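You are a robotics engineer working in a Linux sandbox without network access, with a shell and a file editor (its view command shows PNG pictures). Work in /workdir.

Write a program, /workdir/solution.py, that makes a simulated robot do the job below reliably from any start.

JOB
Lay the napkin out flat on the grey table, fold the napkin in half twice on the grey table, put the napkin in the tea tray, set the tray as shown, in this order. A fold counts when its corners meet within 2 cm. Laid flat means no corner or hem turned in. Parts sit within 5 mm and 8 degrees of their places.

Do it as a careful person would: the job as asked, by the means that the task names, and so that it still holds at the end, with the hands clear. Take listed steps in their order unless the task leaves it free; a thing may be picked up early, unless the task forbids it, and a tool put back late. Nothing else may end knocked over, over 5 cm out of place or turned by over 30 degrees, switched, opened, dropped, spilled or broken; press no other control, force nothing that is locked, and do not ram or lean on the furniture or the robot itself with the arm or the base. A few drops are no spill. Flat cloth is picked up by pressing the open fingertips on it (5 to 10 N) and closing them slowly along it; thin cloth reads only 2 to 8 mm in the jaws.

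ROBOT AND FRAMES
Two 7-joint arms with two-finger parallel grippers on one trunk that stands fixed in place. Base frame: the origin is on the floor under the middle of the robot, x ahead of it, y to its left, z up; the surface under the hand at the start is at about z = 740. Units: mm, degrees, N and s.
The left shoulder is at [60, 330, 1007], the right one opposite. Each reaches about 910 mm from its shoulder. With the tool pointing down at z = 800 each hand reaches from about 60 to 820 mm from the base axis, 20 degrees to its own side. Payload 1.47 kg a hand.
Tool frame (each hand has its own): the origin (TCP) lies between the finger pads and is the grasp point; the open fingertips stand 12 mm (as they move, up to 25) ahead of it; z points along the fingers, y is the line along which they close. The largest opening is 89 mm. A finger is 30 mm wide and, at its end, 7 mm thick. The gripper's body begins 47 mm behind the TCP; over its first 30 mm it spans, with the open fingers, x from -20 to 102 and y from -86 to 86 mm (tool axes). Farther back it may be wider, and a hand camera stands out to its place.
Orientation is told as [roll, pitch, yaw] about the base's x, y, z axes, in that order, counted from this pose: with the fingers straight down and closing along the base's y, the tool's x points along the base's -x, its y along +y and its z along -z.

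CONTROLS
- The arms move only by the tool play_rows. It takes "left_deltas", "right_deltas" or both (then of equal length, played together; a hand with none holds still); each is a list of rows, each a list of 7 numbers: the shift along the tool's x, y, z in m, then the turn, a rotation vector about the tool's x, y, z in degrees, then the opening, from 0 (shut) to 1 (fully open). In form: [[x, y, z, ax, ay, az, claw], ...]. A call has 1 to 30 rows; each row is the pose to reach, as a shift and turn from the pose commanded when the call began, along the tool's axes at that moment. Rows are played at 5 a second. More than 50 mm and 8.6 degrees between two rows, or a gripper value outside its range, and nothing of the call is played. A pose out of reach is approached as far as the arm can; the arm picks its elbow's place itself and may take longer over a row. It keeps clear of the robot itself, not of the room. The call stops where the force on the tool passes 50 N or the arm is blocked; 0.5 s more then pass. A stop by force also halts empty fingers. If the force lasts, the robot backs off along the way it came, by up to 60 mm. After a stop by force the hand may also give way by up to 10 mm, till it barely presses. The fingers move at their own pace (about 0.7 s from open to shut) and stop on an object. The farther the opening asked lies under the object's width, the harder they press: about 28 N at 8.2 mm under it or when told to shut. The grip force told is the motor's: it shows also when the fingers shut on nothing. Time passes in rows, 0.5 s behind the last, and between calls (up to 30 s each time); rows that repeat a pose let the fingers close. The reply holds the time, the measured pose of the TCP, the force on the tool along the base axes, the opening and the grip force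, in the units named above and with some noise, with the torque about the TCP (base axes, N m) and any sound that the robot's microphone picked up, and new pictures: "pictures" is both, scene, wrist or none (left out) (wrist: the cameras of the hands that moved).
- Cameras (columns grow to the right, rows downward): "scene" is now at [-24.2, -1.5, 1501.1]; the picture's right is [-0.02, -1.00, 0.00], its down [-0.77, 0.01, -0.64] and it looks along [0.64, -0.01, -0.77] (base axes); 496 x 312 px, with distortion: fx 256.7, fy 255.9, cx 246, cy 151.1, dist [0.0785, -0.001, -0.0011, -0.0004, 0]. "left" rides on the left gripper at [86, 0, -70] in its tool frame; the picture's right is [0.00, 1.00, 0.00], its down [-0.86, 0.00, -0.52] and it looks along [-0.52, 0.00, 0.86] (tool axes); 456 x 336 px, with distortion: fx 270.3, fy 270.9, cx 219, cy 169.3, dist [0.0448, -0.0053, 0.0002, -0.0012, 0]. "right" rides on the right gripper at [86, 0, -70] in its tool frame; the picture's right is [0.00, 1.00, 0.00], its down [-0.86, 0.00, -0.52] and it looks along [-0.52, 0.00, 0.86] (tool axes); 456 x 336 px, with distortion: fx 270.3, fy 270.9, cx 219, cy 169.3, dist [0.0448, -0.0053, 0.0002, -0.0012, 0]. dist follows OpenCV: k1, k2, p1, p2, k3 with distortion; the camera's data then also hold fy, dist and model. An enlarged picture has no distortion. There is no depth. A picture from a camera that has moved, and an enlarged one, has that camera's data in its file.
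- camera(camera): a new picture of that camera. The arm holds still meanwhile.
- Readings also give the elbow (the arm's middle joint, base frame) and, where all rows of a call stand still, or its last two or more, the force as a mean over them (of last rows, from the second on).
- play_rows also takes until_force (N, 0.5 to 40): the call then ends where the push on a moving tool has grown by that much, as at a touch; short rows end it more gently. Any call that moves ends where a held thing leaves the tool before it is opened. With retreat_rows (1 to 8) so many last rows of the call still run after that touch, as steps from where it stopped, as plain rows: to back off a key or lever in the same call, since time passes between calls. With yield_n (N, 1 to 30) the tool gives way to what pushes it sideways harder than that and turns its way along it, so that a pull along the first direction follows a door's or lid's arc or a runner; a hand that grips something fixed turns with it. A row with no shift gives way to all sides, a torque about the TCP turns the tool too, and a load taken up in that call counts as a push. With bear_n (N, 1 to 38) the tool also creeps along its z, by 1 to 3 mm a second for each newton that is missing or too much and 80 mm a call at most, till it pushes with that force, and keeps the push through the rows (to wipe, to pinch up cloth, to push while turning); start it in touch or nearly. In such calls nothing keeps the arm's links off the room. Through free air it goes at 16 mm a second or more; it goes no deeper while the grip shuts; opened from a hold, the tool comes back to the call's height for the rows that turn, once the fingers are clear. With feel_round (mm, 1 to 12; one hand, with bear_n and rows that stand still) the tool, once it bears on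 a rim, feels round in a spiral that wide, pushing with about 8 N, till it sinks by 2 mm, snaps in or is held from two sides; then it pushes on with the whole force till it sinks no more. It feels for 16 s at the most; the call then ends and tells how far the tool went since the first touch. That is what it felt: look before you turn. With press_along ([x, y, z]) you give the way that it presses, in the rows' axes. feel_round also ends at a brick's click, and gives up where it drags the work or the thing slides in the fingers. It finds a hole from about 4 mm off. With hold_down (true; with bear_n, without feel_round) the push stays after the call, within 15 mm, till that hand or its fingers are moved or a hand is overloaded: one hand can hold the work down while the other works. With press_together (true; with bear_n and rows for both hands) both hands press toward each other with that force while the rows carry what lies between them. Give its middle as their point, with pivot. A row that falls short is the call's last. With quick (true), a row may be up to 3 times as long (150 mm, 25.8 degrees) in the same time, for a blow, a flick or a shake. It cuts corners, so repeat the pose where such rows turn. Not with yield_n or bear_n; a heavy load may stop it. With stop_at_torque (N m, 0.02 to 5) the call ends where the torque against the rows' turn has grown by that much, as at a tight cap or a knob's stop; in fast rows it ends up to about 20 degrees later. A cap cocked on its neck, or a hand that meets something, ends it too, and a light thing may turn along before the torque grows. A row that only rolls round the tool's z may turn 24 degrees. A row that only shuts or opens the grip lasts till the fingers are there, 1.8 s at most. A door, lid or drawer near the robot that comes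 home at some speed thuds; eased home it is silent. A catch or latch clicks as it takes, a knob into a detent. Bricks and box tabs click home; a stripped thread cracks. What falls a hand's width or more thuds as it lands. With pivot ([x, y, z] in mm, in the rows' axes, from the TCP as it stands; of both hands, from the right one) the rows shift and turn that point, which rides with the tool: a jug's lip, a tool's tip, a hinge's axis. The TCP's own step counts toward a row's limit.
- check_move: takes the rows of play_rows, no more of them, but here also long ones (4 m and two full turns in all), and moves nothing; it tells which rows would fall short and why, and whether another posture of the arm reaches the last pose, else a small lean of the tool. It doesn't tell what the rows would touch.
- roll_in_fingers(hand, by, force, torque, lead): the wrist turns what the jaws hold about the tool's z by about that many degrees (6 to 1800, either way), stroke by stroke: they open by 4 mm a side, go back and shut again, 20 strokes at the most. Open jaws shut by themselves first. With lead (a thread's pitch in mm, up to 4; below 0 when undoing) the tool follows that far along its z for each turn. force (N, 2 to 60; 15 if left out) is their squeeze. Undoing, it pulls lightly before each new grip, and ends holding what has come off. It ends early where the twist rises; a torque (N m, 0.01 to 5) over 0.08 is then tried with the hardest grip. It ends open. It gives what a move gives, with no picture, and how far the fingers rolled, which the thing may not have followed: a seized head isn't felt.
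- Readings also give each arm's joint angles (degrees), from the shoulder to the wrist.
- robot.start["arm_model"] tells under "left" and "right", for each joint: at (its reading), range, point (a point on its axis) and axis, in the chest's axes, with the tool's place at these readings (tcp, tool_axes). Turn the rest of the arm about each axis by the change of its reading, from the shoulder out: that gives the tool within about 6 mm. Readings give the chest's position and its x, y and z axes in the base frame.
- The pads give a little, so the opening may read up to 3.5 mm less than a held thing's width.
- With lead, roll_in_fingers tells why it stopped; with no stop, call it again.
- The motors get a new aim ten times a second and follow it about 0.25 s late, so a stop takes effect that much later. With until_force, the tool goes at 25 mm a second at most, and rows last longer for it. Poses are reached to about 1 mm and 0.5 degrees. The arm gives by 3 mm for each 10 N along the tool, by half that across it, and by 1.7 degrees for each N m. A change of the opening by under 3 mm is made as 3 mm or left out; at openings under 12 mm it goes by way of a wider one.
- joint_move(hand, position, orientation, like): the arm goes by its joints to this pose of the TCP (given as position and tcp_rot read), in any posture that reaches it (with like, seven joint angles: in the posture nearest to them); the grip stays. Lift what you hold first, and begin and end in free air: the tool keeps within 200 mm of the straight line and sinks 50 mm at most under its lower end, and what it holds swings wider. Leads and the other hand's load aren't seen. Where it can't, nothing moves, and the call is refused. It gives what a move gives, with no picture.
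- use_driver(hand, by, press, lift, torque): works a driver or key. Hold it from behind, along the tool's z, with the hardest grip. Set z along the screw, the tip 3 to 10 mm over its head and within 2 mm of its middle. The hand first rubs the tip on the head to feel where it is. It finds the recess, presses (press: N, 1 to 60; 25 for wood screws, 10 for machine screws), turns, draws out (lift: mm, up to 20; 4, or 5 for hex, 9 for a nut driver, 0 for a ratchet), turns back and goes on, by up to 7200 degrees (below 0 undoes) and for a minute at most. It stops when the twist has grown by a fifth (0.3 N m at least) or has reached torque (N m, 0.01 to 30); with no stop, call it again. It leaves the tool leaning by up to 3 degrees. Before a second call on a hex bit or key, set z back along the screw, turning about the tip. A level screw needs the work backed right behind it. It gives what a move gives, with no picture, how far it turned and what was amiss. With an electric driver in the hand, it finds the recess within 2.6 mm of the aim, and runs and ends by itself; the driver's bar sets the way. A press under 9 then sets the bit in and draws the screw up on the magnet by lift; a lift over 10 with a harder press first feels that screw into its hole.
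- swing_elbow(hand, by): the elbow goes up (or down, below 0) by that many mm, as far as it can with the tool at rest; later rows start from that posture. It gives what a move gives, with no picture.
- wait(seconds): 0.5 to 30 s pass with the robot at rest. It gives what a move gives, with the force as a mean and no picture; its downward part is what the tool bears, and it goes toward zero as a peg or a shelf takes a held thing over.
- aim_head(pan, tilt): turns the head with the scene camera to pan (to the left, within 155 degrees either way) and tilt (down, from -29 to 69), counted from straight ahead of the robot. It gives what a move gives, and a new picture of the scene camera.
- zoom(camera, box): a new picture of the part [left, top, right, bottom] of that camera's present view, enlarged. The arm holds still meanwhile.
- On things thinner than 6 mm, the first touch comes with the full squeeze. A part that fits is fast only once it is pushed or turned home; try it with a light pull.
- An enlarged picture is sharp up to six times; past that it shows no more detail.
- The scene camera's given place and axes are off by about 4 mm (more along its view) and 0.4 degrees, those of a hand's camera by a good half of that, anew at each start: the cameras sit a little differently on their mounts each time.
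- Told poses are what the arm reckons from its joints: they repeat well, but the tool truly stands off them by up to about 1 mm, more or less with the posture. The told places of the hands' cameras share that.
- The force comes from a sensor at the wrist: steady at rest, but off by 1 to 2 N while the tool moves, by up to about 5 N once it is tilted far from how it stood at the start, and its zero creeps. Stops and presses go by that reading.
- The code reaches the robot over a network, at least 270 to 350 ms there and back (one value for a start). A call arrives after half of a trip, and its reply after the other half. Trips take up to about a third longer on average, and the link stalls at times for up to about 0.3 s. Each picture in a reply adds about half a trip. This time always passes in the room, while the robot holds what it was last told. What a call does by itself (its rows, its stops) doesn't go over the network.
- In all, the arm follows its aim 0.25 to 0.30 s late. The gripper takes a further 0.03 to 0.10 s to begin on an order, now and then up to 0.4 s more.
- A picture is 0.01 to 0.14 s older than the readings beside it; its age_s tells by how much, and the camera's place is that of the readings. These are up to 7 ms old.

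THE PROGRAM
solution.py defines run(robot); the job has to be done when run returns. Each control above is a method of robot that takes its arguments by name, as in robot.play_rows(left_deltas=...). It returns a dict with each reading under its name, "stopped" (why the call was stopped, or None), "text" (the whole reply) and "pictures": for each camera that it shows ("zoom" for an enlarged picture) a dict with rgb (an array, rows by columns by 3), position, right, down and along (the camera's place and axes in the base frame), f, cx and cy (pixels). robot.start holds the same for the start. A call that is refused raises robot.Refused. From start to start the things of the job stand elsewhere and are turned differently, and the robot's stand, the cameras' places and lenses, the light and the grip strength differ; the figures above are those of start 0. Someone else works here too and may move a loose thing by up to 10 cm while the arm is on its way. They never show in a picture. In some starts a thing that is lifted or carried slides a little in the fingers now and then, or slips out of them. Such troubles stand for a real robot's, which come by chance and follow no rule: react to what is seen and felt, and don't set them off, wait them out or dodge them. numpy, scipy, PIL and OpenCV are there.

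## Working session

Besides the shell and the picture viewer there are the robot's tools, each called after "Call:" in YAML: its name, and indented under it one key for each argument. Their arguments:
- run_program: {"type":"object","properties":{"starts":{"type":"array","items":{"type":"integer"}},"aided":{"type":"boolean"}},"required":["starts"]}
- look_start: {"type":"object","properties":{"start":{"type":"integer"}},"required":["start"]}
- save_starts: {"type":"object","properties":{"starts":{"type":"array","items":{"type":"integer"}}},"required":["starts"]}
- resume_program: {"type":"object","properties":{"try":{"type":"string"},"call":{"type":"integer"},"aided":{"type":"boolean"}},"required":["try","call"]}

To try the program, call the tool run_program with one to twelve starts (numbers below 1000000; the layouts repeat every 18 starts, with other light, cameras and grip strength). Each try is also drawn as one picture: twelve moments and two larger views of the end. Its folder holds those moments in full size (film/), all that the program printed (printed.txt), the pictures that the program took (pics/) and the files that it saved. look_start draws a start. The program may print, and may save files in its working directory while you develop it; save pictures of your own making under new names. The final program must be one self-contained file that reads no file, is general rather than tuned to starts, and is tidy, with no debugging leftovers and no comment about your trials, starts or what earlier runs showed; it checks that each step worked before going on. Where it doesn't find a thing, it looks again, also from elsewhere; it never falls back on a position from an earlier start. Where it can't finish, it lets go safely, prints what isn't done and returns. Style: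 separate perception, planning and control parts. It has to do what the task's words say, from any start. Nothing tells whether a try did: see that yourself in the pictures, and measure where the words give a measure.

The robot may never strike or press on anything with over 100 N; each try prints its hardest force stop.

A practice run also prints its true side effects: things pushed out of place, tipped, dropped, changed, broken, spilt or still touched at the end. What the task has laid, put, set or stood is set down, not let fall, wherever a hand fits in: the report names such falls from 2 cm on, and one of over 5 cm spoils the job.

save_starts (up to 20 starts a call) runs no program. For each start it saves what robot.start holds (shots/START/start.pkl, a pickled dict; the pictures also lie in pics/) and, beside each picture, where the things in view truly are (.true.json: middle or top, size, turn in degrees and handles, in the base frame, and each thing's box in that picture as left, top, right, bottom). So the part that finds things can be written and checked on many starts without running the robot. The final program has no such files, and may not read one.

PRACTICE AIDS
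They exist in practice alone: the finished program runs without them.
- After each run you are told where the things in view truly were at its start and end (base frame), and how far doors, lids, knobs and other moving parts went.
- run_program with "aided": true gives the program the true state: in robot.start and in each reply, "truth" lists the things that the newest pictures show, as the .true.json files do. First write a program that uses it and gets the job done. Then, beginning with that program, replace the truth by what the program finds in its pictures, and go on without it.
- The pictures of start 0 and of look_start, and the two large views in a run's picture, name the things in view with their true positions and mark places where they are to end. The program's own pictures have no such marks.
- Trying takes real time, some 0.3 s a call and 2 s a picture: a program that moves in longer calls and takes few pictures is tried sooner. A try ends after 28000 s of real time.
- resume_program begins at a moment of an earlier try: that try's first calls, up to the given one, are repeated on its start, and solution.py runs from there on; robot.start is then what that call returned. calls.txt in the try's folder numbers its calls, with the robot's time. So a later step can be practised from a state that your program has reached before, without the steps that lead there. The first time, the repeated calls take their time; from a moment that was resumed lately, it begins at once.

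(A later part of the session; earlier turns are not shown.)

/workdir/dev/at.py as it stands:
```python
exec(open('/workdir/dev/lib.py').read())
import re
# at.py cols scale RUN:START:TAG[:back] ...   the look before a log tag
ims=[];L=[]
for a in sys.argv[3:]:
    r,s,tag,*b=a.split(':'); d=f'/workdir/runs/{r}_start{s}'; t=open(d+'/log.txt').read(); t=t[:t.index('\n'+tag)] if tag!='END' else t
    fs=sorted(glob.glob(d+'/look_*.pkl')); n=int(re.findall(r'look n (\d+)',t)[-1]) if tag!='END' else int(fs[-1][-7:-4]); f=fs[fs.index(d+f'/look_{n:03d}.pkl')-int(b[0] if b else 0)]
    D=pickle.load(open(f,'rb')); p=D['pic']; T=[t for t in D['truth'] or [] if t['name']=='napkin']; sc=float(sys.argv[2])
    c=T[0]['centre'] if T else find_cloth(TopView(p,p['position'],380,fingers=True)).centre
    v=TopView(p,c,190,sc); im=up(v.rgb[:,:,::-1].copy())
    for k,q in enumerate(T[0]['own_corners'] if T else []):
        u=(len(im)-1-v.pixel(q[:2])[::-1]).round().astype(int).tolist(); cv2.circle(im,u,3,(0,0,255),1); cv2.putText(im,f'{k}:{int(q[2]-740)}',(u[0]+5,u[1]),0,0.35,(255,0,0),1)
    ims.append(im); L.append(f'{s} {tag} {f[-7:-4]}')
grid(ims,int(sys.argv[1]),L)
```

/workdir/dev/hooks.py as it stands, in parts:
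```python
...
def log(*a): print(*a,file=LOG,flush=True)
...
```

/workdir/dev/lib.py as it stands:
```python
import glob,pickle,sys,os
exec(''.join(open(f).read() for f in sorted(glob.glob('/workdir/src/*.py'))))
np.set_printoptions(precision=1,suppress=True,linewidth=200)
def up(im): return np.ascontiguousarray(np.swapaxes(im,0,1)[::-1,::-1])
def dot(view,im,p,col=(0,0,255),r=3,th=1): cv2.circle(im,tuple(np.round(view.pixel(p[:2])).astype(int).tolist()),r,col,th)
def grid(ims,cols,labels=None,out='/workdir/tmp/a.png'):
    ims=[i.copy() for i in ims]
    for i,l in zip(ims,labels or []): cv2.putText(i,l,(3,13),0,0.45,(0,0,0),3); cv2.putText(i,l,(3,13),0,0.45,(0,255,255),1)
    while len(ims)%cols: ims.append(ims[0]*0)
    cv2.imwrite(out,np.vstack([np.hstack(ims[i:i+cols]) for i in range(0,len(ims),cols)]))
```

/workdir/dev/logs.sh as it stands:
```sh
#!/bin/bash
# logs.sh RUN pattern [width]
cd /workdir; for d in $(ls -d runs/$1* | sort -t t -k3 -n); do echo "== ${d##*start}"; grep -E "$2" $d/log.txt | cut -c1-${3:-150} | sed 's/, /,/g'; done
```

Call:
run_program:
  starts: [133,134,135,137,138,139,140,141,142,143,145,146]
  aided: true

```text
start 133: the program ran to its end; ended at 259 s after 115 calls; force stops 0; side effects: none; picture: runs/047_start133/film.png
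truly, at the start (base frame, mm): napkin middle [511.0, 256.0, 761.0], its own corners [[458.0, 283.0, 741.0], [546.0, 337.0, 746.0], [605.0, 231.0, 767.0], [462.0, 174.0, 742.0]], 33% lying open; grey table top [650.0, -235.0, 740.0], turned 90.0 degrees; tea tray top [607.0, -469.0, 745.0], turned -90.0 degrees; tea tray middle [607.0, -419.0, 749.0], turned -90.0 degrees; red saucer middle [392.0, -270.0, 756.0], turned -90.0 degrees; green tea beaker middle [415.0, -419.0, 774.0], turned -19.0 degrees; red saucer middle [392.0, -346.0, 756.0], turned -90.0 degrees; green tea beaker middle [417.0, -639.0, 765.0], turned -41.0 degrees; copper tea caddy middle [469.0, -495.0, 771.0], turned 71.0 degrees; tea tray leaflet middle [864.0, -162.0, 873.0], turned -91.0 degrees; cup board middle [392.0, -410.0, 744.0], turned -90.0 degrees
truly, at the end (base frame, mm): napkin middle [488.0, 80.0, 742.0], its own corners [[364.0, 233.0, 743.0], [632.0, 220.0, 742.0], [620.0, -69.0, 741.0], [383.0, -34.0, 741.0]], 92% lying open; grey table top [650.0, -235.0, 740.0], turned 90.0 degrees; tea tray top [607.0, -469.0, 745.0], turned -90.0 degrees; tea tray middle [607.0, -419.0, 749.0], turned -90.0 degrees; red saucer middle [392.0, -270.0, 756.0], turned -90.0 degrees; green tea beaker middle [415.0, -419.0, 774.0], turned -19.0 degrees; red saucer middle [392.0, -346.0, 756.0], turned -90.0 degrees; green tea beaker middle [417.0, -639.0, 765.0], turned -41.0 degrees; copper tea caddy middle [469.0, -495.0, 771.0], turned 71.0 degrees; cup board middle [392.0, -410.0, 744.0], turned -90.0 degrees

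start 134: the program ran to its end; ended at 276 s after 109 calls; force stops 1, the hardest at 50 N; side effects: none; picture: runs/047_start134/film.png
truly, at the start (base frame, mm): napkin middle [606.0, 389.0, 758.0], its own corners [[557.0, 414.0, 741.0], [623.0, 482.0, 755.0], [736.0, 383.0, 741.0], [553.0, 331.0, 741.0]], 33% lying open; grey table top [800.0, -85.0, 740.0], turned 90.0 degrees; tea tray top [740.0, -330.0, 745.0], turned -95.0 degrees; tea tray middle [744.0, -280.0, 749.0], turned -95.0 degrees; red saucer middle [606.0, -27.0, 747.0], turned 66.0 degrees; green tea beaker middle [542.0, -281.0, 774.0], turned -89.0 degrees; red saucer middle [542.0, -209.0, 756.0], turned -89.0 degrees; green tea beaker middle [543.0, -349.0, 774.0], turned -89.0 degrees; copper tea caddy middle [557.0, -503.0, 762.0], turned -177.0 degrees; cup board middle [542.0, -273.0, 744.0], turned -89.0 degrees
truly, at the end (base frame, mm): napkin middle [636.0, 181.0, 741.0], its own corners [[502.0, 327.0, 742.0], [783.0, 323.0, 741.0], [774.0, 36.0, 741.0], [493.0, 48.0, 751.0]], 96% lying open; grey table top [800.0, -85.0, 740.0], turned 90.0 degrees; tea tray top [740.0, -330.0, 745.0], turned -95.0 degrees; tea tray middle [744.0, -280.0, 749.0], turned -95.0 degrees; red saucer middle [606.0, -27.0, 747.0], turned 66.0 degrees; green tea beaker middle [542.0, -281.0, 774.0], turned -89.0 degrees; red saucer middle [542.0, -209.0, 756.0], turned -89.0 degrees; green tea beaker middle [543.0, -349.0, 774.0], turned -89.0 degrees; copper tea caddy middle [557.0, -503.0, 762.0], turned -177.0 degrees; cup board middle [542.0, -273.0, 744.0], turned -89.0 degrees
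truly, parts that move: green mailer left front ear turns from 90 (shut) to 0 (open) degrees: -0 at the start, -0 to -0 on the way, -0 at the end

start 135: the program ran to its end; ended at 268 s after 111 calls; force stops 0; side effects: none; picture: runs/047_start135/film.png
truly, at the start (base frame, mm): napkin middle [492.0, 276.0, 756.0], its own corners [[419.0, 277.0, 741.0], [498.0, 358.0, 748.0], [640.0, 265.0, 741.0], [499.0, 182.0, 743.0]], 33% lying open; grey table top [600.0, -185.0, 740.0], turned 90.0 degrees; tea tray top [536.0, -421.0, 745.0], turned -93.0 degrees; tea tray middle [538.0, -371.0, 749.0], turned -93.0 degrees; red saucer middle [341.0, -187.0, 756.0], turned -21.0 degrees; green tea beaker middle [342.0, -368.0, 774.0], turned -90.0 degrees; red saucer middle [342.0, -296.0, 756.0], turned -90.0 degrees; green tea beaker middle [342.0, -436.0, 774.0], turned -90.0 degrees; copper tea caddy middle [391.0, -586.0, 770.0], turned 116.0 degrees; cup board middle [342.0, -360.0, 744.0], turned -90.0 degrees
truly, at the end (base frame, mm): napkin middle [444.0, 86.0, 743.0], its own corners [[306.0, 224.0, 742.0], [566.0, 237.0, 741.0], [570.0, -55.0, 741.0], [317.0, -68.0, 741.0]], 89% lying open; grey table top [600.0, -185.0, 740.0], turned 90.0 degrees; tea tray top [536.0, -421.0, 745.0], turned -93.0 degrees; tea tray middle [538.0, -371.0, 749.0], turned -93.0 degrees; red saucer middle [341.0, -187.0, 756.0], turned -21.0 degrees; green tea beaker middle [342.0, -368.0, 774.0], turned -90.0 degrees; red saucer middle [342.0, -296.0, 756.0], turned -90.0 degrees; green tea beaker middle [342.0, -436.0, 774.0], turned -90.0 degrees; copper tea caddy middle [391.0, -586.0, 770.0], turned 116.0 degrees; cup board middle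 [342.0, -360.0, 744.0], turned -90.0 degrees

start 137: the program ran to its end; ended at 304 s after 115 calls; force stops 0; side effects: none; picture: runs/047_start137/film.png
truly, at the start (base frame, mm): napkin middle [587.0, 320.0, 757.0], its own corners [[526.0, 352.0, 740.0], [611.0, 405.0, 748.0], [722.0, 299.0, 741.0], [541.0, 239.0, 743.0]], 35% lying open; grey table top [700.0, -135.0, 740.0], turned 90.0 degrees; tea tray top [645.0, -408.0, 745.0], turned -95.0 degrees; tea tray middle [649.0, -358.0, 749.0], turned -95.0 degrees; red saucer middle [524.0, -80.0, 747.0], turned 177.0 degrees; green tea beaker middle [442.0, -318.0, 774.0], turned -90.0 degrees; red saucer middle [442.0, -246.0, 756.0], turned -90.0 degrees; green tea beaker middle [442.0, -386.0, 774.0], turned -90.0 degrees; copper tea caddy middle [442.0, -454.0, 779.0], turned -90.0 degrees; cup board middle [442.0, -310.0, 744.0], turned -90.0 degrees
truly, at the end (base frame, mm): napkin middle [596.0, 155.0, 742.0], its own corners [[500.0, 326.0, 747.0], [766.0, 259.0, 741.0], [676.0, -20.0, 741.0], [423.0, 52.0, 741.0]], 92% lying open; grey table top [700.0, -135.0, 740.0], turned 90.0 degrees; tea tray top [645.0, -408.0, 745.0], turned -95.0 degrees; tea tray middle [649.0, -358.0, 749.0], turned -95.0 degrees; red saucer middle [524.0, -80.0, 747.0], turned 177.0 degrees; green tea beaker middle [442.0, -318.0, 774.0], turned -90.0 degrees; red saucer middle [442.0, -246.0, 756.0], turned -90.0 degrees; green tea beaker middle [442.0, -386.0, 774.0], turned -90.0 degrees; copper tea caddy middle [442.0, -454.0, 779.0], turned -90.0 degrees; cup board middle [442.0, -310.0, 744.0], turned -90.0 degrees

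start 138: the program ran to its end; ended at 306 s after 126 calls; force stops 0; side effects: none; picture: runs/047_start138/film.png
truly, at the start (base frame, mm): napkin middle [532.0, 286.0, 757.0], its own corners [[462.0, 284.0, 740.0], [543.0, 385.0, 763.0], [670.0, 322.0, 741.0], [496.0, 222.0, 741.0]], 34% lying open; grey table top [700.0, -135.0, 740.0], turned 90.0 degrees; tea tray top [653.0, -389.0, 745.0], turned -87.0 degrees; tea tray middle [651.0, -339.0, 749.0], turned -87.0 degrees; red saucer middle [459.0, -116.0, 752.0], turned 26.0 degrees; green tea beaker middle [442.0, -318.0, 774.0], turned -90.0 degrees; red saucer middle [442.0, -246.0, 756.0], turned -90.0 degrees; green tea beaker middle [461.0, -404.0, 774.0], turned 64.0 degrees; copper tea caddy middle [471.0, -537.0, 762.0], turned -178.0 degrees; cup board middle [442.0, -310.0, 744.0], turned -90.0 degrees
truly, at the end (base frame, mm): napkin middle [546.0, 83.0, 742.0], its own corners [[410.0, 230.0, 741.0], [685.0, 228.0, 741.0], [677.0, -66.0, 741.0], [411.0, -62.0, 741.0]], 94% lying open; grey table top [700.0, -135.0, 740.0], turned 90.0 degrees; tea tray top [653.0, -389.0, 745.0], turned -87.0 degrees; tea tray middle [651.0, -339.0, 749.0], turned -87.0 degrees; red saucer middle [459.0, -116.0, 752.0], turned 26.0 degrees; green tea beaker middle [442.0, -318.0, 774.0], turned -90.0 degrees; red saucer middle [442.0, -246.0, 756.0], turned -90.0 degrees; green tea beaker middle [461.0, -404.0, 774.0], turned 64.0 degrees; copper tea caddy middle [471.0, -537.0, 762.0], turned -178.0 degrees; cup board middle [442.0, -310.0, 744.0], turned -90.0 degrees

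start 139: the program ran to its end; ended at 322 s after 115 calls; force stops 0; side effects: none; picture: runs/047_start139/film.png
truly, at the start (base frame, mm): napkin middle [653.0, 408.0, 758.0], its own corners [[547.0, 418.0, 741.0], [652.0, 494.0, 745.0], [792.0, 414.0, 741.0], [610.0, 330.0, 741.0]], 35% lying open; grey table top [750.0, -35.0, 740.0], turned 90.0 degrees; tea tray top [678.0, -306.0, 745.0], turned -97.0 degrees; tea tray middle [684.0, -256.0, 749.0], turned -97.0 degrees; red saucer middle [492.0, -70.0, 756.0], turned -90.0 degrees; green tea beaker middle [492.0, -218.0, 774.0], turned -90.0 degrees; red saucer middle [492.0, -146.0, 756.0], turned -90.0 degrees; green tea beaker middle [499.0, -433.0, 765.0], turned -7.0 degrees; copper tea caddy middle [501.0, -327.0, 779.0], turned 18.0 degrees; cup board middle [492.0, -210.0, 744.0], turned -90.0 degrees
truly, at the end (base frame, mm): napkin middle [658.0, 177.0, 742.0], its own corners [[583.0, 357.0, 741.0], [835.0, 271.0, 741.0], [744.0, -2.0, 741.0], [489.0, 80.0, 741.0]], 92% lying open; grey table top [750.0, -35.0, 740.0], turned 90.0 degrees; tea tray top [678.0, -306.0, 745.0], turned -97.0 degrees; tea tray middle [684.0, -256.0, 749.0], turned -97.0 degrees; red saucer middle [492.0, -70.0, 756.0], turned -90.0 degrees; green tea beaker middle [492.0, -218.0, 774.0], turned -90.0 degrees; red saucer middle [492.0, -146.0, 756.0], turned -90.0 degrees; green tea beaker middle [499.0, -433.0, 765.0], turned -7.0 degrees; copper tea caddy middle [501.0, -327.0, 779.0], turned 18.0 degrees; cup board middle [492.0, -210.0, 744.0], turned -90.0 degrees
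truly, parts that move: green mailer left front ear turns from 90 (shut) to 0 (open) degrees: -0 at the start, -0 to -0 on the way, -0 at the end; green mailer front wall turns from 90 (shut) to 0 (open) degrees: -0 at the start, -0 to -0 on the way, -0 at the end

start 140: the program ran to its end; ended at 250 s after 109 calls; force stops 0; side effects: none; picture: runs/047_start140/film.png
truly, at the start (base frame, mm): napkin middle [464.0, 275.0, 757.0], its own corners [[435.0, 300.0, 741.0], [527.0, 342.0, 748.0], [579.0, 199.0, 741.0], [416.0, 203.0, 741.0]], 36% lying open; grey table top [650.0, -185.0, 740.0], turned 90.0 degrees; tea tray top [601.0, -446.0, 745.0], turned -92.0 degrees; tea tray middle [603.0, -396.0, 749.0], turned -92.0 degrees; red saucer middle [402.0, -94.0, 747.0], turned -62.0 degrees; green tea beaker middle [392.0, -368.0, 774.0], turned -90.0 degrees; red saucer middle [392.0, -296.0, 756.0], turned -90.0 degrees; green tea beaker middle [392.0, -436.0, 774.0], turned -90.0 degrees; copper tea caddy middle [393.0, -591.0, 770.0], turned 34.0 degrees; cup board middle [392.0, -360.0, 744.0], turned -90.0 degrees
truly, at the end (base frame, mm): napkin middle [487.0, 121.0, 742.0], its own corners [[357.0, 268.0, 741.0], [624.0, 264.0, 741.0], [612.0, -30.0, 741.0], [342.0, -20.0, 741.0]], 90% lying open; grey table top [650.0, -185.0, 740.0], turned 90.0 degrees; tea tray top [601.0, -446.0, 745.0], turned -92.0 degrees; tea tray middle [603.0, -396.0, 749.0], turned -92.0 degrees; red saucer middle [402.0, -94.0, 747.0], turned -62.0 degrees; green tea beaker middle [392.0, -368.0, 774.0], turned -90.0 degrees; red saucer middle [392.0, -296.0, 756.0], turned -90.0 degrees; green tea beaker middle [392.0, -436.0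, 774.0], turned -90.0 degrees; copper tea caddy middle [393.0, -591.0, 770.0], turned 34.0 degrees; cup board middle [392.0, -360.0, 744.0], turned -90.0 degrees

start 141: the program ran to its end; ended at 307 s after 117 calls; force stops 0; side effects: none; picture: runs/047_start141/film.png
truly, at the start (base frame, mm): napkin middle [566.0, 354.0, 758.0], its own corners [[534.0, 374.0, 741.0], [585.0, 439.0, 748.0], [691.0, 336.0, 741.0], [519.0, 277.0, 741.0]], 33% lying open; grey table top [650.0, -85.0, 740.0], turned 90.0 degrees; tea tray top [598.0, -349.0, 745.0], turned -88.0 degrees; tea tray middle [596.0, -299.0, 749.0], turned -88.0 degrees; red saucer middle [406.0, -66.0, 752.0], turned 90.0 degrees; green tea beaker middle [408.0, -279.0, 774.0], turned -156.0 degrees; red saucer middle [396.0, -193.0, 756.0], turned -91.0 degrees; green tea beaker middle [416.0, -488.0, 765.0], turned 171.0 degrees; copper tea caddy middle [408.0, -416.0, 779.0], turned 85.0 degrees; cup board middle [395.0, -257.0, 744.0], turned -91.0 degrees
truly, at the end (base frame, mm): napkin middle [545.0, 161.0, 743.0], its own corners [[454.0, 337.0, 742.0], [715.0, 266.0, 741.0], [633.0, -17.0, 741.0], [390.0, 64.0, 750.0]], 92% lying open; grey table top [650.0, -85.0, 740.0], turned 90.0 degrees; tea tray top [598.0, -349.0, 745.0], turned -88.0 degrees; tea tray middle [596.0, -299.0, 749.0], turned -88.0 degrees; red saucer middle [406.0, -66.0, 752.0], turned 90.0 degrees; green tea beaker middle [408.0, -279.0, 774.0], turned -156.0 degrees; red saucer middle [396.0, -193.0, 756.0], turned -91.0 degrees; green tea beaker middle [416.0, -488.0, 765.0], turned 171.0 degrees; copper tea caddy middle [408.0, -416.0, 779.0], turned 85.0 degrees; cup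 board middle [395.0, -257.0, 744.0], turned -91.0 degrees

start 142: the program ran to its end; ended at 282 s after 117 calls; force stops 0; side effects: none; picture: runs/047_start142/film.png
truly, at the start (base frame, mm): napkin middle [506.0, 260.0, 761.0], its own corners [[473.0, 281.0, 744.0], [554.0, 330.0, 760.0], [616.0, 214.0, 742.0], [450.0, 187.0, 741.0]], 30% lying open; grey table top [650.0, -185.0, 740.0], turned 90.0 degrees; tea tray top [605.0, -416.0, 745.0], turned -86.0 degrees; tea tray middle [601.0, -366.0, 749.0], turned -86.0 degrees; red saucer middle [462.0, -110.0, 747.0], turned 64.0 degrees; green tea beaker middle [392.0, -368.0, 774.0], turned -90.0 degrees; red saucer middle [392.0, -296.0, 756.0], turned -90.0 degrees; green tea beaker middle [392.0, -436.0, 774.0], turned -90.0 degrees; copper tea caddy middle [418.0, -591.0, 762.0], turned -7.0 degrees; cup board middle [392.0, -360.0, 744.0], turned -90.0 degrees; tea tray leaflet middle [848.0, -85.0, 873.0], turned -88.0 degrees
truly, at the end (base frame, mm): napkin middle [522.0, 109.0, 742.0], its own corners [[423.0, 279.0, 741.0], [692.0, 218.0, 741.0], [622.0, -63.0, 741.0], [352.0, -1.0, 749.0]], 95% lying open; grey table top [650.0, -185.0, 740.0], turned 90.0 degrees; tea tray top [605.0, -416.0, 745.0], turned -86.0 degrees; tea tray middle [601.0, -366.0, 749.0], turned -86.0 degrees; red saucer middle [462.0, -110.0, 747.0], turned 64.0 degrees; green tea beaker middle [392.0, -368.0, 774.0], turned -90.0 degrees; red saucer middle [392.0, -296.0, 756.0], turned -90.0 degrees; green tea beaker middle [392.0, -436.0, 774.0], turned -90.0 degrees; copper tea caddy middle [418.0, -591.0, 762.0], turned -7.0 degrees; cup board middle [392.0, -360.0, 744.0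], turned -90.0 degrees

start 143: the program ran to its end; ended at 311 s after 118 calls; force stops 0; side effects: none; picture: runs/047_start143/film.png
truly, at the start (base frame, mm): napkin middle [499.0, 337.0, 754.0], its own corners [[441.0, 355.0, 741.0], [552.0, 410.0, 742.0], [627.0, 275.0, 741.0], [452.0, 267.0, 749.0]], 38% lying open; grey table top [600.0, -135.0, 740.0], turned 90.0 degrees; tea tray top [562.0, -386.0, 745.0], turned -89.0 degrees; tea tray middle [562.0, -336.0, 749.0], turned -89.0 degrees; red saucer middle [348.0, -123.0, 753.0], turned -103.0 degrees; green tea beaker middle [342.0, -318.0, 774.0], turned -90.0 degrees; red saucer middle [342.0, -246.0, 756.0], turned -90.0 degrees; green tea beaker middle [342.0, -386.0, 774.0], turned -90.0 degrees; copper tea caddy middle [367.0, -539.0, 762.0], turned 5.0 degrees; cup board middle [342.0, -310.0, 744.0], turned -90.0 degrees
truly, at the end (base frame, mm): napkin middle [508.0, 109.0, 743.0], its own corners [[425.0, 286.0, 741.0], [675.0, 213.0, 743.0], [592.0, -69.0, 741.0], [333.0, 14.0, 741.0]], 91% lying open; grey table top [600.0, -135.0, 740.0], turned 90.0 degrees; tea tray top [562.0, -386.0, 745.0], turned -89.0 degrees; tea tray middle [562.0, -336.0, 749.0], turned -89.0 degrees; red saucer middle [348.0, -123.0, 753.0], turned -103.0 degrees; green tea beaker middle [342.0, -318.0, 774.0], turned -90.0 degrees; red saucer middle [342.0, -246.0, 756.0], turned -90.0 degrees; green tea beaker middle [342.0, -386.0, 774.0], turned -90.0 degrees; copper tea caddy middle [367.0, -539.0, 762.0], turned 5.0 degrees; cup board middle [342.0, -310.0, 744.0], turned -90.0 degrees

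start 145: the program ran to its end; ended at 293 s after 107 calls; force stops 0; side effects: none; picture: runs/047_start145/film.png
truly, at the start (base frame, mm): napkin middle [562.0, 254.0, 758.0], its own corners [[488.0, 256.0, 741.0], [553.0, 337.0, 747.0], [694.0, 296.0, 741.0], [535.0, 155.0, 741.0]], 33% lying open; grey table top [700.0, -185.0, 740.0], turned 90.0 degrees; tea tray top [642.0, -423.0, 745.0], turned -92.0 degrees; tea tray middle [644.0, -373.0, 749.0], turned -92.0 degrees; red saucer middle [444.0, -207.0, 756.0], turned -89.0 degrees; green tea beaker middle [446.0, -354.0, 774.0], turned -89.0 degrees; red saucer middle [445.0, -282.0, 756.0], turned -89.0 degrees; green tea beaker middle [447.0, -422.0, 774.0], turned -89.0 degrees; copper tea caddy middle [456.0, -545.0, 774.0], turned 178.0 degrees; cup board middle [446.0, -346.0, 744.0], turned -89.0 degrees
truly, at the end (base frame, mm): napkin middle [533.0, 71.0, 742.0], its own corners [[401.0, 219.0, 741.0], [673.0, 215.0, 741.0], [669.0, -73.0, 741.0], [398.0, -73.0, 754.0]], 94% lying open; grey table top [700.0, -185.0, 740.0], turned 90.0 degrees; tea tray top [642.0, -423.0, 745.0], turned -92.0 degrees; tea tray middle [644.0, -373.0, 749.0], turned -92.0 degrees; red saucer middle [444.0, -207.0, 756.0], turned -89.0 degrees; green tea beaker middle [446.0, -354.0, 774.0], turned -89.0 degrees; red saucer middle [445.0, -282.0, 756.0], turned -89.0 degrees; green tea beaker middle [447.0, -422.0, 774.0], turned -89.0 degrees; copper tea caddy middle [456.0, -545.0, 774.0], turned 178.0 degrees; cup board middle [446.0, -346.0, 744.0], turned -89.0 degrees

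start 146: the program ran to its end; ended at 221 s after 90 calls; force stops 0; side effects: none; picture: runs/047_start146/film.png
truly, at the start (base frame, mm): napkin middle [491.0, 306.0, 759.0], its own corners [[437.0, 329.0, 741.0], [508.0, 400.0, 746.0], [609.0, 294.0, 745.0], [447.0, 232.0, 743.0]], 34% lying open; grey table top [650.0, -185.0, 740.0], turned 90.0 degrees; tea tray top [599.0, -429.0, 745.0], turned -93.0 degrees; tea tray middle [602.0, -379.0, 749.0], turned -93.0 degrees; red saucer middle [407.0, -182.0, 755.0], turned -28.0 degrees; green tea beaker middle [392.0, -368.0, 774.0], turned -90.0 degrees; red saucer middle [392.0, -296.0, 756.0], turned -90.0 degrees; green tea beaker middle [401.0, -592.0, 765.0], turned -126.0 degrees; copper tea caddy middle [392.0, -504.0, 779.0], turned -90.0 degrees
truly, at the end (base frame, mm): napkin middle [558.0, 227.0, 741.0], its own corners [[375.0, 312.0, 754.0], [645.0, 409.0, 741.0], [744.0, 138.0, 741.0], [483.0, 68.0, 741.0]], 97% lying open; grey table top [650.0, -185.0, 740.0], turned 90.0 degrees; tea tray top [599.0, -429.0, 745.0], turned -93.0 degrees; tea tray middle [602.0, -379.0, 749.0], turned -93.0 degrees; red saucer middle [407.0, -182.0, 755.0], turned -28.0 degrees; green tea beaker middle [392.0, -368.0, 774.0], turned -90.0 degrees; red saucer middle [392.0, -296.0, 756.0], turned -90.0 degrees; green tea beaker middle [401.0, -592.0, 765.0], turned -126.0 degrees; copper tea caddy middle [392.0, -504.0, 779.0], turned -90.0 degrees; cup board middle [392.0, -360.0, 744.0], turned -90.0 degrees
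```

```bash
cd /workdir; cat > dev/trials.py <<'E'
import json,glob,sys,numpy as np
R=[dict(json.loads(l[6:]),s=d.split('start')[-1]) for d in sorted(glob.glob(f'/workdir/runs/{sys.argv[1]}*')) for l in open(d+'/log.txt') if l.startswith('TRIAL')]
for off in sorted({r['off'] for r in R},key=abs):
  for V in sorted({r['V'] for r in R}):
    Q=[r for r in R if r['V']==V and r['off']==off]; a=np.array([r['d2'][0]-r['d2'][1] for r in Q])
    print(off,V,len(Q),' '.join(f"{x:.0f}/{r['A']-2*0:.0f}{'*' if r['w']>5 else ''}{'!' if r['w2']<0.7 else ''}" if abs(off)<1 else f"{x:.0f}{'*' if r['w']>5 else ''}{'!' if r['w2']<0.7 else ''}" for r,x in zip(Q,a)))
E
python3 dev/trials.py 047; bash dev/logs.sh 047 'FAIL|STOPPED|Error' 110 | grep -v "left the tool"
```

```text
0 24 6 6/-1! -9/-7! 14/5! -2/-4! 11/13! 11/25
0 32 8 6/0 -7/38 7/4 4/7 2/5 -3/2 4/2 -3/3
0 40 10 5/-0 2/6 8/-1 3/1 4/1 -2/2 6/3 2/9 1/-2 3/20
0.01 24 6 8/2! 2/-13! 22/8! 8/-4! 4/6! 0/12!
0.01 32 8 2/-3 -9/36 8/4 3/7 -0/3 1/2 -3/-1 2/3
0.01 40 10 5/0 6/9 5/0 4/2 0/-0 1/2 6/3 -6/3 1/-1 -0/22
0.02 24 6 14/26 -3/-29! 14/21! -7/-2! 4/15! -10/12!
0.02 32 8 4/-2 -7/38 6/4 3/6 -2/-0 37/56 -1/-2 -2/-1
0.02 40 10 1/-2 4/8 4/32 -3/-8 4/2 -7/-10 3/-0 0/-2 4/-0 2/22
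-58.8 24 10 2! -10! 8! -11! 0! 7! -8 5! 1! 6!
-58.8 32 6 24 23 7 2 6 23
-58.8 40 8 9 3 11 9 8 10 5 7
58.8 24 8 -4! 6! 6! 7! 17! -10! 13! -6!
58.8 32 8 -19 -8 -7 -19 -18 -16 0*! 0*!
58.8 40 6 -0 -23 -25 10* -21 12*
== 133
== 134
STOPPED 91 stopped in row 4 (right hand): the force on the tool passed its limit at 50 N (the readings are fro
FAIL a move was stopped: stopped in row 4 (right hand): the force on the tool passed its limit at 50 N (the re
== 135
== 137
== 138
== 139
== 140
== 141
== 142
== 143
== 145
== 146
```

```bash
cd /workdir && grep -v "^look\|^sheet" runs/047_start134/log.txt | cut -c1-200 | tail -12; sed -n '86,94p' runs/047_start134/calls.txt | cut -c1-200; grep -h "^sheet" runs/047_start134/log.txt | tail -6; for s in 133 135 137 138 139 140 141 142 143 145 146; do echo -n "$s: "; grep -h TRIAL runs/047_start$s/log.txt | head -2 | python3 -c "
import sys,json
print([(r['V'],r['A'],r['u']) for r in map(lambda l:json.loads(l[6:]),sys.stdin)])"; done
```

```text
TRIAL {"V": "40", "h": "right", "off": 0, "d1": [18.0, 14.1], "d2": [22.0, 20.1], "w": 2.0, "w2": 2.0, "g": 28.2, "A": 5.9, "u": [139.7, -143.4], "dt": 10.9}
TRIAL {"V": "40", "h": "left", "off": 0.01, "d1": [18.0, 10.0], "d2": [21.0, 16.0], "w": 2.0, "w2": 2.0, "g": 27.8, "A": 0.5, "u": [143.8, -143.3], "dt": 6.6}
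TRIAL {"V": "40", "h": "right", "off": 0.01, "d1": [20.0, 13.0], "d2": [24.0, 18.0], "w": 2.0, "w2": 2.0, "g": 28.3, "A": 8.9, "u": [139.8, -144.2], "dt": 6.6}
TRIAL {"V": "24", "h": "left", "off": -58.8, "d1": [18.9, 1.0], "d2": [4.0, 2.0], "w": 0.0, "w2": 0.0, "g": 18.8, "A": 114.5, "u": [85.3, -200.6], "dt": 10.9}
TRIAL {"V": "24", "h": "right", "off": -58.8, "d1": [12.0, 12.0], "d2": [1.0, 11.0], "w": 0.0, "w2": 0.0, "g": 22.6, "A": 109.4, "u": [78.0, -204.0], "dt": 10.9}
NOTE 90 right hand out of reach, approached as far as the arm can: row 13 (row 13: the arm is stretched; short by 18.0 mm and 3.0 degrees)
STOPPED 91 stopped in row 4 (right hand): the force on the tool passed its limit at 50 N (the readings are from after the stop); the commanded pose is now the measured one
NOTE 91 right hand out of reach, approached as far as the arm can: row 3 (row 3: the arm is stretched; short by 2.0 mm and 0.0 degrees)
FAIL a move was stopped: stopped in row 4 (right hand): the force on the tool passed its limit at 50 N (the readings are from after the stop); the commanded pose is now the measured one
NOTE 92 right hand out of reach, approached as far as the arm can: row 2 (row 2: the arm is stretched; short by 45.0 mm and 0.0 degrees)
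TRIAL {"V": "40", "h": "left", "off": 0.02, "d1": [19.7, 15.3], "d2": [17.9, 17.1], "w": 2.0, "w2": 2.0, "g": 28.2, "A": -2.0, "u": [140.3, -141.6], "dt": 5.5}
TRIAL {"V": "40", "h": "right", "off": 0.02, "d1": [14.1, 9.0], "d2": [18.2, 13.9], "w": 2.0, "w2": 2.0, "g": 28.0, "A": 8.5, "u": [132.2, -142.2], "dt": 5.5}
86 220.1 s play_rows
87 222.1 s joint_move
88 223.7 s play_rows
89 224.0 s camera
90 228.0 s play_rows
91 229.8 s play_rows
92 231.7 s play_rows
93 236.2 s play_rows
94 238.6 s joint_move
sheet [629.  179.9] [289.  298.9] 1.6 8.7 3.9 True 2
sheet [632.2 181.1] [292.6 299.5] 0.3 9.4 5.0 True 2
sheet [636.9 181.6] [292.5 298.5] -0.3 8.4 5.0 True 2
sheet [633.9 182.8] [284.9 298.3] -2.0 7.1 5.2 True 2
sheet [634.3 182.3] [285.1 298.2] -2.1 6.9 5.1 True 2
sheet [636.5 180.6] [294.3 296.1] -1.8 7.3 5.4 True 2
133: [('32', 0.5, [144.6, -143.3]), ('32', 37.6, [104.0, -144.2])]
135: [('24', -1.4, [150.9, -138.3]), ('24', -7.2, [142.4, -144.1])]
137: [('40', -0.6, [148.1, -141.7]), ('40', 1.3, [149.3, -145.6])]
138: [('24', 4.8, [148.7, -142.3]), ('24', -4.1, [146.9, -147.0])]
139: [('32', 3.6, [147.3, -141.9]), ('32', 7.4, [146.5, -146.1])]
140: [('40', 1.3, [148.1, -144.1]), ('40', 1.5, [141.7, -148.2])]
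141: [('24', 13.3, [142.3, -144.7]), ('24', 25.0, [135.5, -147.2])]
142: [('32', 4.9, [138.3, -145.9]), ('32', 2.4, [142.5, -149.9])]
143: [('40', 3.1, [142.4, -142.5]), ('40', 9.0, [136.5, -148.0])]
145: [('32', 1.9, [145.7, -142.1]), ('32', 2.7, [136.9, -146.7])]
146: [('40', -2.0, [144.8, -145.9]), ('40', 19.6, [127.9, -146.5])]
```

```bash
cd /workdir && python3 dev/at.py 4 1.15 047:133:TRIAL 047:141:TRIAL 047:146:TRIAL 047:143:TRIAL; for s in 133 141 146 143; do echo == $s; sed '/TRIAL/q' runs/047_start$s/log.txt | grep "^sheet" | cut -c7-; done
```

```text
== 133
[526.2 244.6] [184.7 213.5] -2.2 74.5 42.8 True 2
[480.2  75.3] [230.5 294.8] 9.9 68.9 36.0 True 0
[546.5 216.8] [255.6 318.2] 1.4 69.0 41.9 True 0
[456.8  78.4] [268.2 312.9] 9.5 68.2 41.7 True 0
[466.8 112.1] [271.5 274.3] 8.8 14.8 12.6 True 2
[461.4 190.6] [280.  281.9] -12.7 10.6 15.5 False 2
[484.8  75.5] [279.8 290.6] -0.4 16.0 17.7 True 2
[485.3  76.9] [280.  290.4] -0.4 15.6 17.8 True 2
[484.7  75.9] [280.  290.4] -0.5 15.9 18.5 True 2
[485.7  75.7] [280.5 290.6] -0.6 16.1 18.3 True 2
== 141
[586.5 329.4] [181.9 214.4] -17.7 70.5 41.6 True 3
[508.6 153.6] [185.1 281.7] 8.6 82.6 63.5 True 0
[565.6 340.3] [245.2 287.7] 15.4 42.3 18.5 True 0
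[448.6 133.4] [256.3 285.4] 12.4 48.4 35.0 True 2
[447.6 151.9] [280.4 275.3] 12.7 79.1 70.5 True 2
[411.5 360.6] [236.8 276.1] -14.8 36.6 25.2 False 2
[541.6 164.7] [287.2 283.8] -15.1 7.3 7.6 True 2
[540.2 165.2] [286.8 283.6] -15.0 7.1 8.0 True 2
[541.6 164.5] [286.8 283.4] -15.1 7.0 8.0 True 2
[541.5 166.1] [287.1 283.8] -15.1 7.5 8.2 True 2
== 146
[513.1 290.1] [222.2 206.6] -24.6 68.4 42.2 True 2
[492.5  79.7] [240.2 306.1] 15.6 79.1 36.1 True 0
[557.4 227.5] [293.5 292.4] 18.9 16.4 11.5 True 2
[555.3 220.6] [293.  292.2] 18.9 16.4 12.0 False 2
[557.6 227.1] [293.8 292.6] 18.8 16.7 12.1 True 2
[552.1 225.6] [293.6 292.7] 18.8 16.6 11.7 True 2
== 143
[491.9 305.7] [192.5 212.3] 35.3 58.4 28.5 True 2
[431.4  92.7] [203.5 298.6] 11.4 69.5 41.5 True 0
[501.8 292.7] [277.9 292.8] 15.4 29.0 23.5 True 0
[396.1  79.8] [286.6 289.9] 25.5 41.5 24.3 True 2
[390.   82.8] [291.6 274.4] 28.3 55.6 37.4 True 2
[374.2 302.1] [252.3 288. ] -14.7 30.1 14.3 False 2
[494.4 110.8] [293.7 289.5] -16.5 13.4 16.0 True 2
[502.2 106.5] [293.4 289.2] -16.6 12.9 16.7 True 2
[494.5 110.9] [293.3 289.1] -16.5 13.1 16.1 True 2
[495.4 103.4] [293.1 289.3] -16.5 14.0 16.1 True 2
```

View /workdir/tmp/a.png

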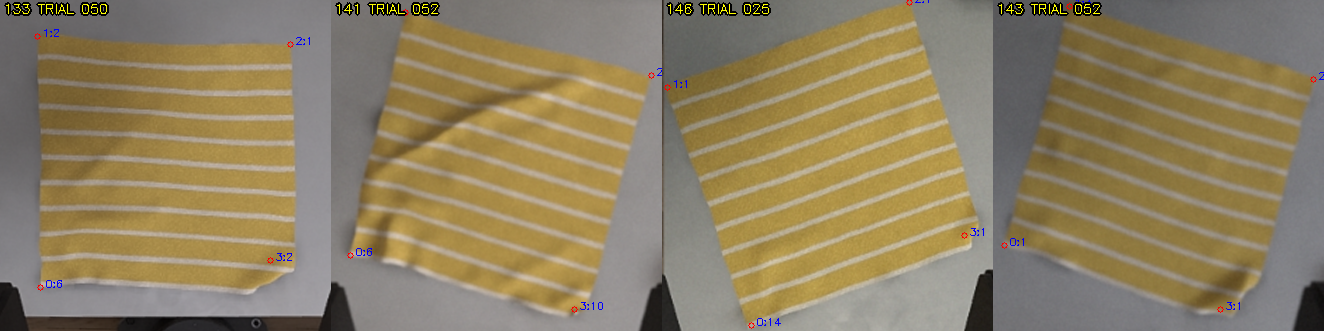

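```bash
cd /workdir && grep -h "^scoop\|^hand_over\|^GAPS\|^off" runs/04[13]*/log.txt | sed 's/, /,/g' | awk '{ if ($1=="scoop"||$1=="hand_over") printf "%s w=%s/%s; ", $1,$(NF-1),$NF; else if ($1=="GAPS1") printf "\n%s; ", $0; else printf "%s; ",$0 }' | cut -c1-330 | grep scoop
```

```text
GAPSd 11.4 [[-11,-1,3],[-5,2,2],[-3,0,1],[0,0,0]]; scooped n 11 t 205.6 [[510,318,4],[516,321,3],[517,319,2],[520,319,1]] 0.24 760.0 w 4.4 88.8; GAPS3 20.6 [[-19,-8,1],[-8,-1,1],[0,0,0],[-3,-9,0]]; 
GAPS1 [12.2  6.8] [[-8,-7,6],[-3,-6,1]]; scoop w=1.6/88.7; GAPS2 [179.1  10.1] [[3,5,2],[-1,-10,1]]; 
GAPS1 [10.3  5.9] [[-1,5,9],[1,5,3]]; scoop w=2.0/88.8; GAPS2 11.0 [[0,0,0],[1,7,5],[4,6,0],[4,10,2]]; scoop w=3.6/88.8; hand_over w=29.5/3.2; GAPS3 14.6 [[0,0,0],[-6,-6,4],[8,-5,0],[2,-2,0]]; off [-32.4   2.5]; GAPS4 14.6 [[0,0,0],[-6,-6,4],[8,-5,0],[2,-2,0]]; 
GAPS1 [8.8 3.3] [[-8,3,2],[3,1,1]]; scoop w=2.0/88.7; GAPS2 21.0 [[12,-4,1],[20,2,6],[0,0,0],[3,1,1]]; scoop w=10.4/88.7; 
GAPS1 [38.5 16.8] [[-35,-16,1],[5,-16,0]]; scoop w=1.5/88.5; GAPS2 44.0 [[6,-9,1],[43,-9,3],[0,0,0],[2,-16,0]]; 
GAPS1 [21.1  4.2] [[-21,-2,0],[-3,3,0]]; scoop w=2.1/88.5; GAPS2 24.3 [[0,0,0],[20,-1,7],[1,6,0],[-1,9,0]]; scoop w=4.5/88.5; hand_over w=29.7/2.4; GAPS3 16.2 [[6,9,12],[-2,1,9],[0,0,0],[-2,8,7]]; off [-25.2  12.8]; GAPS4 16.2 [[6,9,12],[-2,1,9],[0,0,0],[-2,8,7]]; 
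GAPS1 [ 6.2 10.3] [[-1,6,1],[-5,9,0]]; scoop w=2.0/88.8; GAPS2 14.3 [[0,0,0],[1,8,3],[2,5,0],[-3,14,0]]; scoop w=3.6/88.8; hand_over w=30.0/2.4; GAPS3 32.2 [[-12,11,1],[13,-7,1],[0,0,0],[-16,7,0]]; off [-33.1  -2.8]; GAPS4 32.2 [[-12,11,1],[13,-7,1],[0,0,0],[-16,7,0]]; 
GAPS1 [3.2 3.3] [[0,-3,1],[3,1,1]]; scoop w=2.1/88.9; GAPS2 5.8 [[-1,-2,3],[0,-3,5],[0,0,0],[2,0,1]]; scoop w=3.5/88.9; hand_over w=29.7/2.4; GAPS3 13.4 [[5,4,10],[0,3,13],[0,0,0],[-8,1,9]]; off [-16.3  18.8]; GAPS4 13.4 [[5,4,10],[0,3,13],[0,0,0],[-8,1,9]]; 
```

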